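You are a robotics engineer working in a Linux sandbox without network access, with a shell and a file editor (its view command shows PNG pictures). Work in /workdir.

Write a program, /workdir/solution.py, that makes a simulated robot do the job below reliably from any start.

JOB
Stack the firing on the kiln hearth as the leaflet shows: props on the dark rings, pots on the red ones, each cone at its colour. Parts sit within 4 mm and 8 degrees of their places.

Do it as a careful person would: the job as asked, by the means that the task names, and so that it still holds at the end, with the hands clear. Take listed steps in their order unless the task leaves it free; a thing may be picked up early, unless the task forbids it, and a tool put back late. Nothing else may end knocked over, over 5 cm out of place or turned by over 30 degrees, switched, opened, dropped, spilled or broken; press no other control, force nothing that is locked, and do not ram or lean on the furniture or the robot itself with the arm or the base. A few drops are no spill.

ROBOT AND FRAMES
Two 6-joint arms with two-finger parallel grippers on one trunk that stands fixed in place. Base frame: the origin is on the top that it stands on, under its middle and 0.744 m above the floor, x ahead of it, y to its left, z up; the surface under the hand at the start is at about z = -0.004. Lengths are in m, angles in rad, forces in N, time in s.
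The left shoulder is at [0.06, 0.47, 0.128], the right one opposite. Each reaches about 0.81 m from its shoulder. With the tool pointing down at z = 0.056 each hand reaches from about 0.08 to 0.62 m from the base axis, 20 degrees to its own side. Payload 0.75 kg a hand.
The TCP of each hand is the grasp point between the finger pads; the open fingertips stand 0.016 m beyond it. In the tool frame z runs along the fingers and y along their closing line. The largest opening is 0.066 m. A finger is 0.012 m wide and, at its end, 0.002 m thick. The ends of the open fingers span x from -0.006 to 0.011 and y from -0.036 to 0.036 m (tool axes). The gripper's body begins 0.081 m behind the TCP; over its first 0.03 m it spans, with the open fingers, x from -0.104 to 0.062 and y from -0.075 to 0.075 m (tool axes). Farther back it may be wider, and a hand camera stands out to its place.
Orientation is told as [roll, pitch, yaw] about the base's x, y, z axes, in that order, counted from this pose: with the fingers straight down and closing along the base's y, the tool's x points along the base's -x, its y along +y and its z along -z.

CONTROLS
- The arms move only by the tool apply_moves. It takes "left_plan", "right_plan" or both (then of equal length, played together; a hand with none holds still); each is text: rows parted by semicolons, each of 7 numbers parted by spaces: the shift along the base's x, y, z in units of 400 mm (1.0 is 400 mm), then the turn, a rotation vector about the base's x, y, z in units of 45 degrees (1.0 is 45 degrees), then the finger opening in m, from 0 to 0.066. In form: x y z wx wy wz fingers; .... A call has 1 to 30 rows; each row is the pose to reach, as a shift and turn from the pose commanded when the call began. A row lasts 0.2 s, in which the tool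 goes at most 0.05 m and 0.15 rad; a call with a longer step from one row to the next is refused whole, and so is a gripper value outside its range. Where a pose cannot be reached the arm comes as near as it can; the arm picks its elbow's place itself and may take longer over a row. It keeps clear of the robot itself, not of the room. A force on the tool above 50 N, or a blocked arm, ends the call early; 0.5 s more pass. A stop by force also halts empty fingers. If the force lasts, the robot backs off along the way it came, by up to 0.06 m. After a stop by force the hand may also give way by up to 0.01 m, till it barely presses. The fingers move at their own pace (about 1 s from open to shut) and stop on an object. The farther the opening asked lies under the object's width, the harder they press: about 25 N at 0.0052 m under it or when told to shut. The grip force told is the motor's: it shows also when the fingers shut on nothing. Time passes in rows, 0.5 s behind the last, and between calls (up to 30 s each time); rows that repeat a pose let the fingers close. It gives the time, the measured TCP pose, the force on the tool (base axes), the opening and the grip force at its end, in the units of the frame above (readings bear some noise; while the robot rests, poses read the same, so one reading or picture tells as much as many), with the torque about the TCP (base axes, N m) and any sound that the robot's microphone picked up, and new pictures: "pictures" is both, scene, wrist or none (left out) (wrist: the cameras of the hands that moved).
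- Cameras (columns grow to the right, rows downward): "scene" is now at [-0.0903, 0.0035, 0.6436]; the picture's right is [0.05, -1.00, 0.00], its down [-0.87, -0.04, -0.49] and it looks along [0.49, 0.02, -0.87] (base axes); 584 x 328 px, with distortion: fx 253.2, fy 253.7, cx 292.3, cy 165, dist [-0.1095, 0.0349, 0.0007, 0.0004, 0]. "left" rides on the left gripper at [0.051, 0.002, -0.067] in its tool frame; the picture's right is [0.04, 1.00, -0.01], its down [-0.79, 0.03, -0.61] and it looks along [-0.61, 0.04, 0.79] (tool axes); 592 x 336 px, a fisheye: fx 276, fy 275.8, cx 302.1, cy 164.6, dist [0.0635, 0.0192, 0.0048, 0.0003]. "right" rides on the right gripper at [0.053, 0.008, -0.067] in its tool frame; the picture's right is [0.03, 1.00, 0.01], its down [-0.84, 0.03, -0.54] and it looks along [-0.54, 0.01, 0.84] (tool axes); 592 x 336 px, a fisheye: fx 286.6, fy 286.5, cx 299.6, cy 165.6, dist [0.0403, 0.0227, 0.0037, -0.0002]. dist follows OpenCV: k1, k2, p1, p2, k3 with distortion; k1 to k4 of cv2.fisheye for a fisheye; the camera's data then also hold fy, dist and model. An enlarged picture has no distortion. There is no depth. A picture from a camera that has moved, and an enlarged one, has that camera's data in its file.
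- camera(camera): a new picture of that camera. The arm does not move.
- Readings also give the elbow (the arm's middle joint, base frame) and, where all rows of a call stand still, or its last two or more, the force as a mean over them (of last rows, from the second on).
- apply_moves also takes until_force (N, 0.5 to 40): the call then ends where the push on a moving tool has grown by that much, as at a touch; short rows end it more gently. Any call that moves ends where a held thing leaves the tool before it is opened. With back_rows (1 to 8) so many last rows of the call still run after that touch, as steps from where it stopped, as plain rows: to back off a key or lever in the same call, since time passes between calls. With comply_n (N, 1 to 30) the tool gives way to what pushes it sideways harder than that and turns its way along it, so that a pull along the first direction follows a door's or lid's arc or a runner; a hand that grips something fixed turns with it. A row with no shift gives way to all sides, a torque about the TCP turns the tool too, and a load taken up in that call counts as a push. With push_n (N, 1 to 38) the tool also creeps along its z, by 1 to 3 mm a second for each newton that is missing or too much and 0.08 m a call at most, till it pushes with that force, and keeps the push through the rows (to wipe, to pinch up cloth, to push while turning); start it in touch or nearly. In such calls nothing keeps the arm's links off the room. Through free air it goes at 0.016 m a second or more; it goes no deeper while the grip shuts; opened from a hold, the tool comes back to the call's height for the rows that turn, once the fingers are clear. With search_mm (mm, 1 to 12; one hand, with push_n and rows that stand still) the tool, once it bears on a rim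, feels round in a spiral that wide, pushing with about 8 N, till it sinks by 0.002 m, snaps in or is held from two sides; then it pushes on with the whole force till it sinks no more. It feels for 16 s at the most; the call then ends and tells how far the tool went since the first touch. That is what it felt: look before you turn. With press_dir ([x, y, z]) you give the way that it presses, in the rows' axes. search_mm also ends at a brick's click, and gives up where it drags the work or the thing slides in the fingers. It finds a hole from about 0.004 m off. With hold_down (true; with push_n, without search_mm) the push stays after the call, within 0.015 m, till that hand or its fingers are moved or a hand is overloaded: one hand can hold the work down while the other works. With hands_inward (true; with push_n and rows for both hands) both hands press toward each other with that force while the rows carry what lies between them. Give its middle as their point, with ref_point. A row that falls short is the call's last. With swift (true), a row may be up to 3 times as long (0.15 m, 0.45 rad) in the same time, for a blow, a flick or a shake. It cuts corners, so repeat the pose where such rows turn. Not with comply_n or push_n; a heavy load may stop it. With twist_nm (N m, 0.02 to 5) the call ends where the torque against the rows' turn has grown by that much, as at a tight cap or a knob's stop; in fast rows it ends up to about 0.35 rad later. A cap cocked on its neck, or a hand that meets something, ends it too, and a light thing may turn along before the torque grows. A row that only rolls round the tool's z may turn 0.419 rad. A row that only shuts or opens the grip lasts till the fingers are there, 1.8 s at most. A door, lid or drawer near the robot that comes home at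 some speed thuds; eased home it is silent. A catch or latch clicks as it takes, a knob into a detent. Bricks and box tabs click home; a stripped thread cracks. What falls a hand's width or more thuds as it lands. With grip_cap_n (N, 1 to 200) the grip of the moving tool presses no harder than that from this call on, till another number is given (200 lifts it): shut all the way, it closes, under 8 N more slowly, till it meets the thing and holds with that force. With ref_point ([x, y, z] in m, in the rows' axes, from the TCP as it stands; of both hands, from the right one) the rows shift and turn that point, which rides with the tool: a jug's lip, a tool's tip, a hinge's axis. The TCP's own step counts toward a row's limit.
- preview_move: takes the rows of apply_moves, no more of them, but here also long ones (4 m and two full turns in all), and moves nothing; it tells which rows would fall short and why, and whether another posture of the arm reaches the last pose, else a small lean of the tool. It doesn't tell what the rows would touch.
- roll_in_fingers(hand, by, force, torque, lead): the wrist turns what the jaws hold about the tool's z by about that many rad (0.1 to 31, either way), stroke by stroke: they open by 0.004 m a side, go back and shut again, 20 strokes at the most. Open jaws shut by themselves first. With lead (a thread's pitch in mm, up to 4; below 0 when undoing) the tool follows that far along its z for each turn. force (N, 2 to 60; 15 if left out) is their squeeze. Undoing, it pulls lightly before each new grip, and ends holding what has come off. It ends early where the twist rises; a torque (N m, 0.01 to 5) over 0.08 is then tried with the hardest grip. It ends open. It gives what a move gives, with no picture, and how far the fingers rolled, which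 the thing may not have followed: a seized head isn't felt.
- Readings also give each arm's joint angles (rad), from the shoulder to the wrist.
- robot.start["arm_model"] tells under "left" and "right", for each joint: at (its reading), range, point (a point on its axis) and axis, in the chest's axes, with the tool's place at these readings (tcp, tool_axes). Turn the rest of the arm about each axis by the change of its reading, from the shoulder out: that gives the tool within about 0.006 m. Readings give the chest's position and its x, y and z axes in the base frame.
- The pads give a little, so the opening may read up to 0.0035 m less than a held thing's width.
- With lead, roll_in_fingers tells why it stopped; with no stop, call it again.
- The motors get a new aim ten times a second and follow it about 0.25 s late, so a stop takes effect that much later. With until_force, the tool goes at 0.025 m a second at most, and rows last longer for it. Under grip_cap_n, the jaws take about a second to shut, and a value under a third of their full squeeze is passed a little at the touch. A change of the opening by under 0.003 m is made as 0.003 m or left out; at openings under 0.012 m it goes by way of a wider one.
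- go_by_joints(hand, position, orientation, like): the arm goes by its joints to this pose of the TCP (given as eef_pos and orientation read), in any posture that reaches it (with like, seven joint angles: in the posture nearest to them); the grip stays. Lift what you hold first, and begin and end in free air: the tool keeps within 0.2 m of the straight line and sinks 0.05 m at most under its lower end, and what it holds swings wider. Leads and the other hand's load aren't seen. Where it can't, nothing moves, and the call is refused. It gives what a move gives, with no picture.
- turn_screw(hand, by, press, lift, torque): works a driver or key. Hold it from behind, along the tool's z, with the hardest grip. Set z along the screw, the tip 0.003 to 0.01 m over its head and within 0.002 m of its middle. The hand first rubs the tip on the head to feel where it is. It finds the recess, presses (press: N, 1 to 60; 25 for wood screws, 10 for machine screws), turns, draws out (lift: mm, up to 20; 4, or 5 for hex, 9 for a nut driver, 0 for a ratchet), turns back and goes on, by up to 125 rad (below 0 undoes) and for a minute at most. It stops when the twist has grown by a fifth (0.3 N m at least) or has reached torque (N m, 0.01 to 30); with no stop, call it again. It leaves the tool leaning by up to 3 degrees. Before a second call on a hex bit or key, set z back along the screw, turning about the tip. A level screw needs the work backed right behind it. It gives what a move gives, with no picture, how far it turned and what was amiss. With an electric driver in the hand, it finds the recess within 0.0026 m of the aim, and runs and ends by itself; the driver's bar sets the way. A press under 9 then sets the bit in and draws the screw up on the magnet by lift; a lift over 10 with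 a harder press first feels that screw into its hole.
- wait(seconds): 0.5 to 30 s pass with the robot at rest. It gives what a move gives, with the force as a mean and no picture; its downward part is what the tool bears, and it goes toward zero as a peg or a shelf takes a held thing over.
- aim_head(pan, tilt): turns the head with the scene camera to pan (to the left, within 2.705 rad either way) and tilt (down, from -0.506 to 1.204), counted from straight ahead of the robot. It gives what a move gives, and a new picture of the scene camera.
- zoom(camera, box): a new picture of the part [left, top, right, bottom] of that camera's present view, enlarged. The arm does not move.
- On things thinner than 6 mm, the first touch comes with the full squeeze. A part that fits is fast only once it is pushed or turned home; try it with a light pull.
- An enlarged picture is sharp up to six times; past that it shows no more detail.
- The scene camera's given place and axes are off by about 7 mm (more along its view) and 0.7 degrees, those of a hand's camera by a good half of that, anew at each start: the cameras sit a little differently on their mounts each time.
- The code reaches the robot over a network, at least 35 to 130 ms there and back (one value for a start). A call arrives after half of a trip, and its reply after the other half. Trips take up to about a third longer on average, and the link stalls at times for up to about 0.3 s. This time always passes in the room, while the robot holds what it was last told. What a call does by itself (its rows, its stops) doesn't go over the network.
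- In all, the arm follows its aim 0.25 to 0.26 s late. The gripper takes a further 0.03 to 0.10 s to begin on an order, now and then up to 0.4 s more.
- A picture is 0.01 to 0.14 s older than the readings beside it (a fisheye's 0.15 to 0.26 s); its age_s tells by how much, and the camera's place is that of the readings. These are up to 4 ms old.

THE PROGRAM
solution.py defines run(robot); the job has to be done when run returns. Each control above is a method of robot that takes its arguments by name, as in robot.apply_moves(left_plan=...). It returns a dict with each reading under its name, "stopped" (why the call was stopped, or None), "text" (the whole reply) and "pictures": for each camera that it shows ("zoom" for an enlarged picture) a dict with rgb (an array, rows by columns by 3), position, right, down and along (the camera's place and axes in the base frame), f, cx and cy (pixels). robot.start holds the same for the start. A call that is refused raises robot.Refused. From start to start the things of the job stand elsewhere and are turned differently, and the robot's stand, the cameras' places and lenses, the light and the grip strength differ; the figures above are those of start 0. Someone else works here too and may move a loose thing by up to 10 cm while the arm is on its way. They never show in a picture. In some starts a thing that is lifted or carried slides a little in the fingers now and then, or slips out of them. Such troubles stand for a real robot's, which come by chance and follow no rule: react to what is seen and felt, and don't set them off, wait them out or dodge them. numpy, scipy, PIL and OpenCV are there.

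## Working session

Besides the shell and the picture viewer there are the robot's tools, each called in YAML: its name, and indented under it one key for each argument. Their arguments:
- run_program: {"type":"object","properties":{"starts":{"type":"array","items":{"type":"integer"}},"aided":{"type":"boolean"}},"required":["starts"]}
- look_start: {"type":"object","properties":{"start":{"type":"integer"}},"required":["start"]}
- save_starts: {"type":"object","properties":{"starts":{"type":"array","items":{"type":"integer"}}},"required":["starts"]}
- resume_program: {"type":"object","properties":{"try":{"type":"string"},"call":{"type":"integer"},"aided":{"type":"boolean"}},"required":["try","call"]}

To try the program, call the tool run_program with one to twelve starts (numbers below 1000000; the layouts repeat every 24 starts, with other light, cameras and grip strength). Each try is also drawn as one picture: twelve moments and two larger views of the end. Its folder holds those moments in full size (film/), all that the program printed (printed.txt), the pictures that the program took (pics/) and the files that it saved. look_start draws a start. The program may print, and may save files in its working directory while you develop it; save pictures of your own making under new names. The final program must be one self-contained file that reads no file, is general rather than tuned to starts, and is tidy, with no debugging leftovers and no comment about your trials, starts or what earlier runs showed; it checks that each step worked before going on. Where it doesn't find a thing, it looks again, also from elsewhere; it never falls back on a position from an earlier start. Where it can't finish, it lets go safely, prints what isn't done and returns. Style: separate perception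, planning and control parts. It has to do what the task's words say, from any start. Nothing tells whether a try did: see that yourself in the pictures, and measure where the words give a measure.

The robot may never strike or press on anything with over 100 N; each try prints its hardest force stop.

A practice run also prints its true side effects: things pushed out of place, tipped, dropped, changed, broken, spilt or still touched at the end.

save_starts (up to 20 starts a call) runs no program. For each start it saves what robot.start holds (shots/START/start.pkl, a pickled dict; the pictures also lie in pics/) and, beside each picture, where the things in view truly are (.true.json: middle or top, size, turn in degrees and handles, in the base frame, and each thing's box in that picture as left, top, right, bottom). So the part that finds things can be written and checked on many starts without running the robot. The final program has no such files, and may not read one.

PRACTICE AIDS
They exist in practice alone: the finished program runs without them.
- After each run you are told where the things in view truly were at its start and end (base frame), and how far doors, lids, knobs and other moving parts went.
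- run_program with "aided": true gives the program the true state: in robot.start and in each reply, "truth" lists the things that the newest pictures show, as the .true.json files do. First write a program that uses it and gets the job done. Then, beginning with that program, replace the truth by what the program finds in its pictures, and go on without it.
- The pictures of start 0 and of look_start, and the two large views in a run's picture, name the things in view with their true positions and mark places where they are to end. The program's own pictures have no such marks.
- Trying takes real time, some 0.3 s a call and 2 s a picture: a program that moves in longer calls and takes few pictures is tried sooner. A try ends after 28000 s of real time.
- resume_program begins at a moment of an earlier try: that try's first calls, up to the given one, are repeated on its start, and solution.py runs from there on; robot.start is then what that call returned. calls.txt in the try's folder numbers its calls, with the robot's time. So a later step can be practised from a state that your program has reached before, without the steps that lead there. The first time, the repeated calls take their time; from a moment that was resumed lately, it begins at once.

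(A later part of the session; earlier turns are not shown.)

View /workdir/pics/m.png

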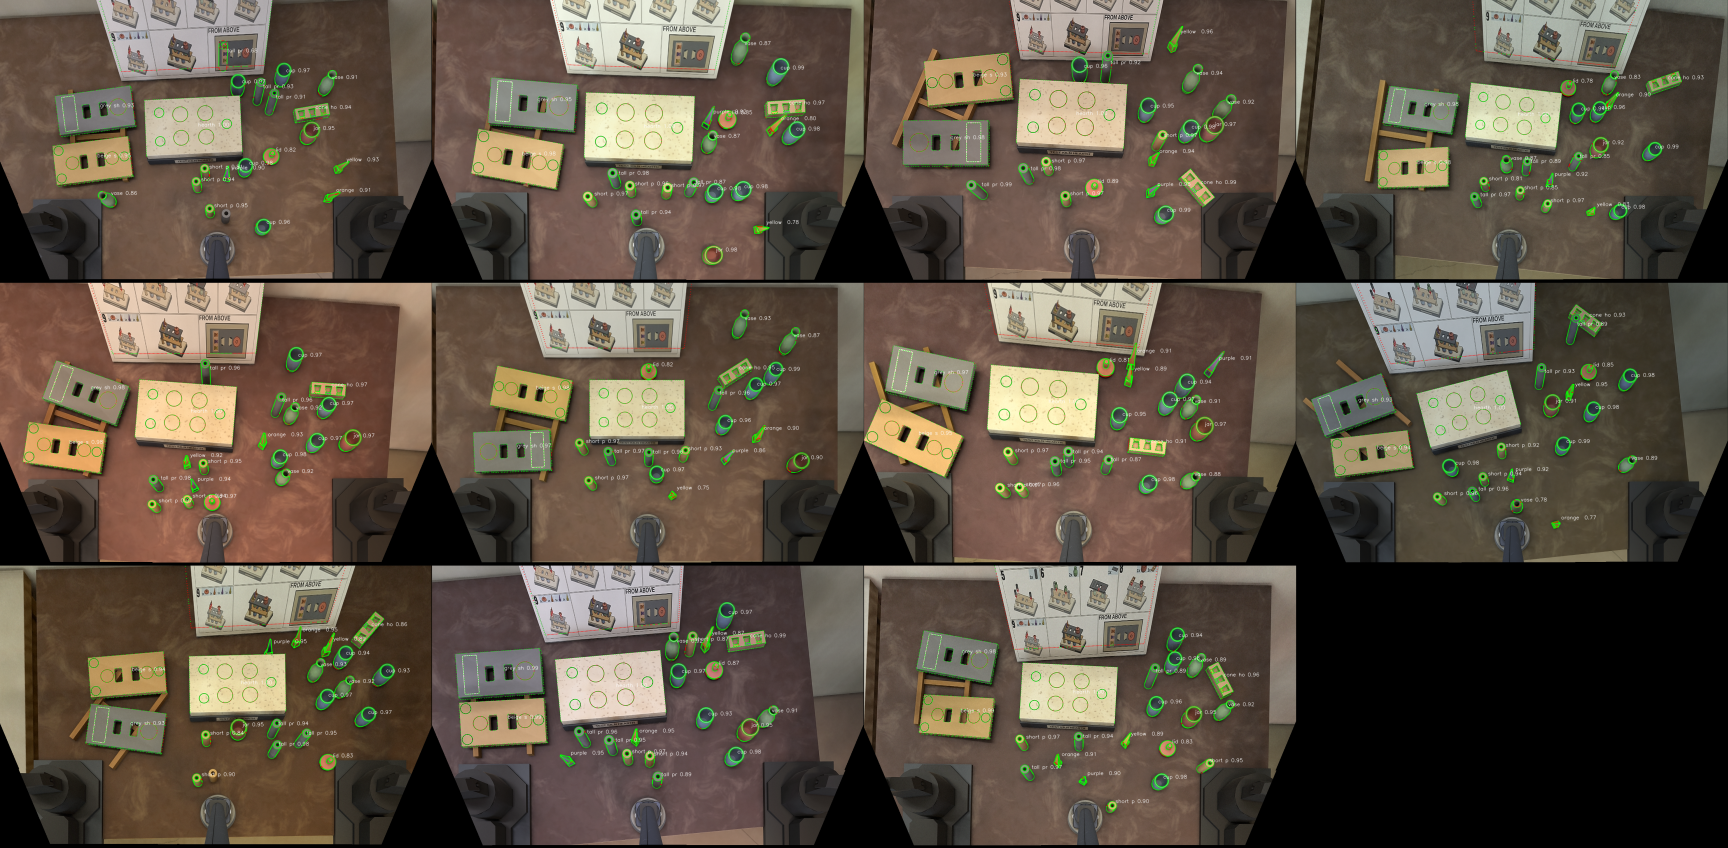

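```bash
cd /workdir; ls; ls src dev runs; wc -l src/*.py
```

```text
build.py
dev
mont.py
pics
runs
shots
solution.py
src
start0
dev:
an1.py
an2.py
arm.pkl
arm1.py
arm2.py
arm3.py
base.py
cal.pkl
cal2.pkl
cal3.pkl
det.pkl
fing.py
fit1.py
fit2.py
fit3.py
fit4.py
g.pkl
g2.pkl
geo.py
kin.py
lag.py
mount.pkl
plot.py
rect.py
sol.py
t1.py
t2.py
t3.py

runs:
002_start0
003_start0
004_start0
005_start0
005_start1
005_start3
006_start0
007_start0
007_start1
007_start10
007_start11
007_start2
007_start3
007_start4
007_start5
007_start6
007_start7
007_start8
007_start9
008_start0
009_start0
009_start1
009_start2
009_start9
010_start9
011_start9

src:
00_head.py
10_shapes.py
11_parts.py
12_kinds.py
20_vision.py
21_finding.py
22_world.py
   99 src/00_head.py
  110 src/10_shapes.py
  112 src/11_parts.py
   46 src/12_kinds.py
  213 src/20_vision.py
  219 src/21_finding.py
   85 src/22_world.py
  884 total
```

```bash
cd /workdir; cat src/00_head.py src/10_shapes.py src/11_parts.py src/12_kinds.py
```

```text
"""Stack a firing on the kiln hearth as its leaflet shows."""

from dataclasses import dataclass, replace
from functools import partial
from itertools import permutations, product

import cv2
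import numpy as np
from scipy.optimize import least_squares
from scipy.spatial import ConvexHull
from scipy.spatial.transform import Rotation

MM = 0.001
DEG = np.pi / 180
UP = np.array([0.0, 0.0, 1.0])


# ======================================================================================
# Geometry: poses are 4 x 4 matrices, lengths are in metres
# ======================================================================================

def pose(position=(0, 0, 0), rotation=np.eye(3)):
    position = np.asarray(position, float)
    matrix = np.zeros(np.broadcast_shapes(position.shape[:-1], rotation.shape[:-2]) + (4, 4))
    matrix[..., :3, :3], matrix[..., :3, 3], matrix[..., 3, 3] = rotation, position, 1
    return matrix


def about(axis, angle):
    """Rotation matrices about the x, y or z axis, for one angle or for many."""
    i, j = (axis + 1) % 3, (axis + 2) % 3
    matrix = np.zeros(np.shape(angle) + (3, 3))
    matrix[..., axis, axis] = 1
    matrix[..., i, i] = matrix[..., j, j] = np.cos(angle)
    matrix[..., j, i], matrix[..., i, j] = np.sin(angle), -np.sin(angle)
    return matrix


rot_x, rot_y, rot_z = (partial(about, axis) for axis in range(3))


def turn(rotation_vector):
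    return cv2.Rodrigues(np.array(rotation_vector, float))[0]


def turn_of(rotation):
    return Rotation.from_matrix(rotation).as_rotvec()


def upright(x, y, z, yaw=0.0):
    return pose((x, y, z), rot_z(yaw))


def yaw_of(matrix):
    return np.arctan2(matrix[1, 0], matrix[0, 0])


def tilt_of(matrix):
    return np.arccos(np.clip(matrix[2, 2], -1, 1))


def wrap(angle):
    return (angle + np.pi) % (2 * np.pi) - np.pi


def inverse(matrix):
    return np.linalg.inv(matrix)


def apply(matrix, points):
    return np.asarray(points) @ matrix[:3, :3].T + matrix[:3, 3]


def apply_each(matrices, points):
    """The same points under each of many poses."""
    return points @ matrices[:, :3, :3].swapaxes(1, 2) + matrices[:, None, :3, 3]


def shifted(matrix, offset):
    return pose(offset) @ matrix


def nudged(matrix, step):
    """The pose shifted by step[:3] and turned about its own origin by step[3:6]."""
    return pose(matrix[:3, 3] + step[:3], turn(step[3:6]) @ matrix[:3, :3])


def step_between(start, end):
    """The step with which nudged() leads from one pose to the other."""
    rotation = end[..., :3, :3] @ start[..., :3, :3].swapaxes(-1, -2)
    return np.concatenate([end[..., :3, 3] - start[..., :3, 3], turn_of(rotation)], -1)


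def length(vectors):
    return np.linalg.norm(vectors, axis=-1)


def unit(vectors):
    return vectors / np.maximum(length(vectors), 1e-12)[..., None]
# ======================================================================================
# Shapes: what the things look like (drawn in millimetres at their nominal size)
# ======================================================================================

class Shape:
    """A polygon mesh, with sample points on every edge that a camera may see."""

    def __init__(self, faces, marks=(), plain=(), scale=1.0, spacing=2.0):
        """faces: convex polygons, anticlockwise from outside; plain: polygons whose edges
        are not looked for; marks: (closed path, outward normal, line width or 0 for a border)."""
        size = scale * MM
        polygons = [np.array(p, float) for p in list(faces) + list(plain)]
        self.triangles = size * np.array(
            [[p[0], p[i], p[i + 1]] for p in polygons for i in range(1, len(p) - 1)])
        sides = np.cross(self.triangles[:, 1] - self.triangles[:, 0],
                         self.triangles[:, 2] - self.triangles[:, 0])
        self.skin = scatter(self.triangles, length(sides), 160)
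        self.triangles = self.triangles[length(sides) > 1e-10]
        corners = self.triangles.reshape(-1, 3)
        hull = ConvexHull(corners)
        self.hull, self.planes = corners[hull.vertices], np.unique(hull.equations.round(5), axis=0)
        self.middle = (corners.min(0) + corners.max(0)) / 2
        self.half = np.ptp(corners, axis=0) / 2
        self.extent = length(corners - self.middle).max()
        self.radius = length(corners[:, :2]).max()
        self.height = corners[:, 2].max()
        rows = []
        for a, b, first, second, crease, width in self._edges(polygons[:len(faces)], marks):
            count = max(1, round(length(b - a) / spacing))
            rows += [np.r_[(a + (b - a) * (i + 0.5) / count) * size, unit(b - a),
                           first, second, crease, width * size] for i in range(count)]
        rows = np.array(rows).reshape(-1, 14)
        self.points, self.tangents = rows[:, 0:3], rows[:, 3:6]
        self.normals = rows[:, 6:12].reshape(-1, 2, 3)
        self.crease, self.widths = rows[:, 12] > 0, rows[:, 13]

    @staticmethod
    def _edges(faces, marks):
        shared = {}
        for face in faces:
            following = np.roll(face, -1, 0)
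            normal = unit(np.cross(face, following).sum(0))
            for a, b in zip(face, following):
                if length(b - a) > 1e-6:
                    key = frozenset((tuple(np.round(a, 5)), tuple(np.round(b, 5))))
                    shared.setdefault(key, (a, b, []))[2].append(normal)
        for a, b, normals in shared.values():
            sharp = normals[0] @ normals[-1] < np.cos(50 * DEG)
            yield a, b, normals[0], normals[-1], sharp, 0.0
        for path, normal, width in marks:
            for a, b, n in zip(path, np.roll(path, -1, 0), np.broadcast_to(normal, path.shape)):
                yield a, b, n, n, True, width

    def outline(self, eye):
        """Indices of the edge samples that face an eye, given in the shape's frame."""
        facing = np.einsum('nkj,nj->nk', self.normals, eye - self.points) > 0
        return np.flatnonzero(np.where(self.crease, facing.any(1), facing[:, 0] != facing[:, 1]))

    def distance(self, points):
        """About how far points, given in the shape's frame, lie outside its hull."""
        return (points @ self.planes[:, :3].T + self.planes[:, 3]).max(-1)


def scatter(triangles, areas, count):
    """Points spread evenly over triangles."""
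    steps = np.arange(count) + 0.5
    a, b, c = np.moveaxis(triangles[np.searchsorted(np.cumsum(areas) / areas.sum(), steps / count)], 1, 0)
    outward, sideways = np.sqrt(steps * 0.7549 % 1)[:, None], (steps * 0.5698 % 1)[:, None]
    return a + outward * (b - a + sideways * (c - b))


def circle(radius, z, x=0.0, y=0.0, count=28):
    angles = np.arange(count) * 2 * np.pi / count
    return np.c_[x + radius * np.cos(angles), y + radius * np.sin(angles), np.full(count, z)]


def trapezium(depth, back, front, z, x=0.0, y=0.0):
    """Four corners, 'back' wide at the low end of x and 'front' wide at the high end."""
    return np.array([[x - depth / 2, y - back / 2, z], [x + depth / 2, y - front / 2, z],
                     [x + depth / 2, y + front / 2, z], [x - depth / 2, y + back / 2, z]])


def rectangle(size_x, size_y, z, x=0.0, y=0.0):
    return trapezium(size_x, size_y, size_y, z, x, y)


def walls(lower, upper):
    return list(np.stack([lower, np.roll(lower, -1, 0), np.roll(upper, -1, 0), upper], 1))


def block(lower, upper):
    return walls(lower, upper) + [lower[::-1], upper]


def lathe(profile):
    rings = [circle(radius, z) for radius, z in profile]
    return [face for lower, upper in zip(rings, rings[1:]) for face in walls(lower, upper)]


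def pierced(outer, holes, axis):
    """A level four-cornered face cut into convex pieces around a row of holes along an axis."""
    outer, holes = np.roll(outer, -axis, 0), [np.roll(hole, -axis, 0) for hole in holes]
    low = [outer[0]] + [corner for hole in holes for corner in hole[[0, 1]]] + [outer[1]]
    high = [outer[3]] + [corner for hole in holes for corner in hole[[3, 2]]] + [outer[2]]
    pieces = [[low[i], low[i + 1], high[i + 1], high[i]] for i in range(0, len(low), 2)]
    for row, order in ((low, 1), (high, -1)):
        rim = np.array(row)
        rim[:, 1 - axis] = row[0][1 - axis]
        pieces += [[rim[i], rim[i + 1], row[i + 1], row[i]][::order] for i in range(len(row) - 1)]
    return pieces
# The hearth and the shelves have x toward their single dark ring.
PROP_SPOTS = [(-102, 44), (-102, -44), (102, 0)]
CUP_SPOTS = [(-38, 36), (38, 36), (-38, -36), (38, -36)]
VASE_SPOTS = [(-63, 0), (63, 0)]
JAR_SPOT, HOLDER_SPOT = (74, 0), (-80, 0)
SOCKET_SPOTS = [(0, 34), (0, 0), (0, -34)]
HEARTH_TOP, SHELF_TOP, HOLDER_TOP, SOCKET_FLOOR, TAB_X = 45, 9, 13, 7.3, 13.65
SHORT_PROP, TALL_PROP, JAR_TOP, LID_PLUG = 50, 66, 38, 7
PAINT = 1.6
LEAFLET_LEAN = 30 * DEG


def rings(spots, radius, z):
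    return [(circle(radius, z, x, y, 40), UP, PAINT) for x, y in spots]


def hearth_shape(scale):
    rim, top = rectangle(290.8, 170.6, HEARTH_TOP - 0.5), rectangle(289.8, 169.6, HEARTH_TOP)
    marks = rings(PROP_SPOTS, 14.6, HEARTH_TOP) + rings(CUP_SPOTS, 23, HEARTH_TOP)
    faces = walls(rim - 8 * UP, rim) + walls(rim, top) + [top]
    return Shape(faces, marks, block(rectangle(298, 178, 0), rim - 8 * UP), scale, 6)


def shelf_shape(marks, scale):
    top = rectangle(240, 125, SHELF_TOP)
    slots = [rectangle(24, 44, SHELF_TOP, x) for x in (-27, 27)]
    inside = pierced(top, slots, 0) + [face for slot in slots for face in walls(slot, slot * [1, 1, 0])]
    borders = [(path, UP, 0) for path in slots + [top]]
    return Shape(block(top * [1, 1, 0], top)[:-1], marks + borders, inside, scale, 5)


def beige_shelf_shape(scale):
    return shelf_shape(rings(PROP_SPOTS, 14.6, SHELF_TOP) + rings(VASE_SPOTS, 20, SHELF_TOP), scale)


def grey_shelf_shape(scale):
    frame = (rectangle(40, 110, SHELF_TOP, *HOLDER_SPOT), UP, PAINT)
    return shelf_shape(rings([JAR_SPOT], 26, SHELF_TOP) + [frame], scale)


def prop_shape(height):
    return lambda scale: Shape(lathe([(0, 0), (13, 0.5), (13, height - 0.9), (5.8, height), (5.8, 1)]),
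                               scale=scale)


def pot_shape(foot, profile, hollow):
    """A pot whose glaze begins at the first point of its profile."""
    glaze = circle(profile[0][0] + 0.05, profile[0][1])
    mark = (glaze, unit(unit(glaze * [1, 1, 0]) - 0.3 * UP), 0)
    return lambda scale: Shape(lathe([(0, 0), (foot, 0)] + profile), [mark],
                               lathe(profile[-1:] + hollow), scale, 2.5)


cup_shape = pot_shape(16.1, [(18.7, 6), (21, 13.3), (22, 40), (18.5, 40), (18.3, 14)], [(13, 6), (0, 6)])
jar_shape = pot_shape(21, [(23.2, 5.6), (24.8, 10), (25, 38), (21, 38), (21, 10)], [(16, 6), (0, 6)])
vase_shape = pot_shape(14.6, [(17.5, 6.8), (18.8, 11.3), (19, 30), (11.1, 44.5), (10.3, 51.4), (13, 56),
                              (11.3, 58), (7, 48)], [(7, 8), (0, 8)])


def lid_shape(scale):
    return Shape(lathe([(0, LID_PLUG), (25, LID_PLUG), (25, 10), (7, 14), (8.2, 22), (6, 27), (0, 27)]),
                 plain=lathe([(0, 0), (19, 0), (19, LID_PLUG)]), scale=scale)


def holder_shape(scale):
    top = rectangle(36, 106, HOLDER_TOP)
    mouths, floors = ([trapezium(19.6, 21.6, 14.7, z, *spot) for spot in SOCKET_SPOTS[::-1]]
                      for z in (HOLDER_TOP, SOCKET_FLOOR))
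    tabs = [rectangle(5.2, 16.1, HOLDER_TOP, TAB_X, y) for _, y in SOCKET_SPOTS]
    borders = [(path, UP, 0) for path in [top] + mouths + floors + tabs]
    return Shape(block(top * [1, 1, 0], top)[:-1], borders, pierced(top, mouths, 1), scale)


def cone_shape(scale):
    def triangle(back, front, half, z):
        return np.array([[back, -half, z], [front, 0, z], [back, half, z]])

    foot = block(trapezium(18, 20, 13, 0), trapezium(18, 20, 13, 14.4))
    spike = block(triangle(-7.5, 8, 8.55, 14.4), triangle(5, 8.55, 2.05, 58.2))
    return Shape(foot + spike, scale=scale, spacing=1.2)


def leaflet_shape(width):
    """The leaflet's board, which leans back toward its own +y."""
    slope = np.array([0, np.sin(LEAFLET_LEAN), np.cos(LEAFLET_LEAN)])
    face = np.array([[side * width / 2, 0, 0] + rise * slope
                     for side, rise in ((-1, 0), (1, 0), (1, 330), (-1, 330))])
    return Shape([], [(face, np.cross([1, 0, 0], slope), 0)], block(face + [0, 3, 0], face), spacing=4)


def finger_sections(side, grown=0.0):
    """Cross sections of one shut finger in the tool frame, from its tip to the gripper's body."""
    table = [(15.5, -1.5, 8.4, -0.1, 1.45), (-22, -15.2, 15.8, 3.7, 18.1), (-32, -19, 25, 4.7, 25),
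             (-50, -26, 28, 6.5, 34), (-81, -26, 24, 9, 42)]
    return [rectangle(x1 - x0 + 2 * grown, y1 - y0 + 2 * grown, z + grown, (x0 + x1) / 2, side * (y0 + y1) / 2)
            for z, x0, x1, y0, y1 in table]


def finger_tip_shape(side):
    tip, root = finger_sections(side)[:2]
    shape = Shape(walls(root, tip) + [tip], spacing=1)
    shape.crease[:] = False
    return shape


def finger_shape(side):
    sections = finger_sections(side, 0.6)
    return Shape([], plain=[face for upper, lower in zip(sections, sections[1:]) for face in block(lower, upper)])


SIDES = (-1, 1)
FINGER_TIPS, FINGERS = [finger_tip_shape(side) for side in SIDES], [finger_shape(side) for side in SIDES]
@dataclass(frozen=True, eq=False)
class Kind:
    """A sort of thing.

    colour: its colour features less those of the hearth's top. grip: how high above its foot the
    fingertips take it, and how wide it is there along its x, in millimetres."""
    name: str
    build: object
    colour: tuple = (0, 0, 0)
    grip: tuple = None
    count: int = 1
    round: bool = False


HEARTH, LEAFLET = Kind('hearth', hearth_shape), Kind('leaflet', leaflet_shape)
SHORT = Kind('short prop', prop_shape(SHORT_PROP), (-0.56, 0.13, 0.24), (30, 26), 3, True)
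TALL = Kind('tall prop', prop_shape(TALL_PROP), (-0.8, -0.04, -0.17), (42, 26), 3, True)
CUP = Kind('cup', cup_shape, (-0.95, -0.17, -0.37), (22, 43), 4, True)
VASE = Kind('vase', vase_shape, (-0.56, -0.21, -0.02), (21, 38), 2, True)
JAR = Kind('jar', jar_shape, (-0.93, 0.39, 0.18), (20, 50), 1, True)
LID = Kind('lid', lid_shape, (-0.41, 0.36, 0.22), (16, 16), 1, True)
BEIGE = Kind('beige shelf', beige_shelf_shape, (-0.21, 0.13, 0.25), (-3.5, 30))
GREY = Kind('grey shelf', grey_shelf_shape, (-0.45, -0.04, -0.15), (-3.5, 30))
HOLDER = Kind('cone holder', holder_shape, (-0.3, 0.15, 0.12), (3, 36))
CONES = (Kind('orange cone', cone_shape, (-0.55, 0.38, 0.55), (8.5, 18)),
         Kind('purple cone', cone_shape, (-0.65, 0.2, -0.39), (8.5, 18)),
         Kind('yellow cone', cone_shape, (-0.45, 0.07, 0.58), (8.5, 18)))
SHELVES = (BEIGE, GREY)
SMALL_KINDS = (CUP, VASE, JAR, LID, TALL, SHORT, HOLDER) + CONES


@dataclass(eq=False)
class Thing:
    """One thing, with the middle of its foot as its origin; score tells how well it was seen."""
    kind: Kind
    shape: Shape
    pose: np.ndarray
    score: float = 0.0

    @property
    def middle(self):
        return apply(self.pose, self.shape.middle)

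    def moved(self, step):
        """A copy shifted by step[:3] and turned about its middle by step[3:]."""
        return replace(self, pose=nudged(pose(self.middle), step) @ pose(-self.middle) @ self.pose)
```

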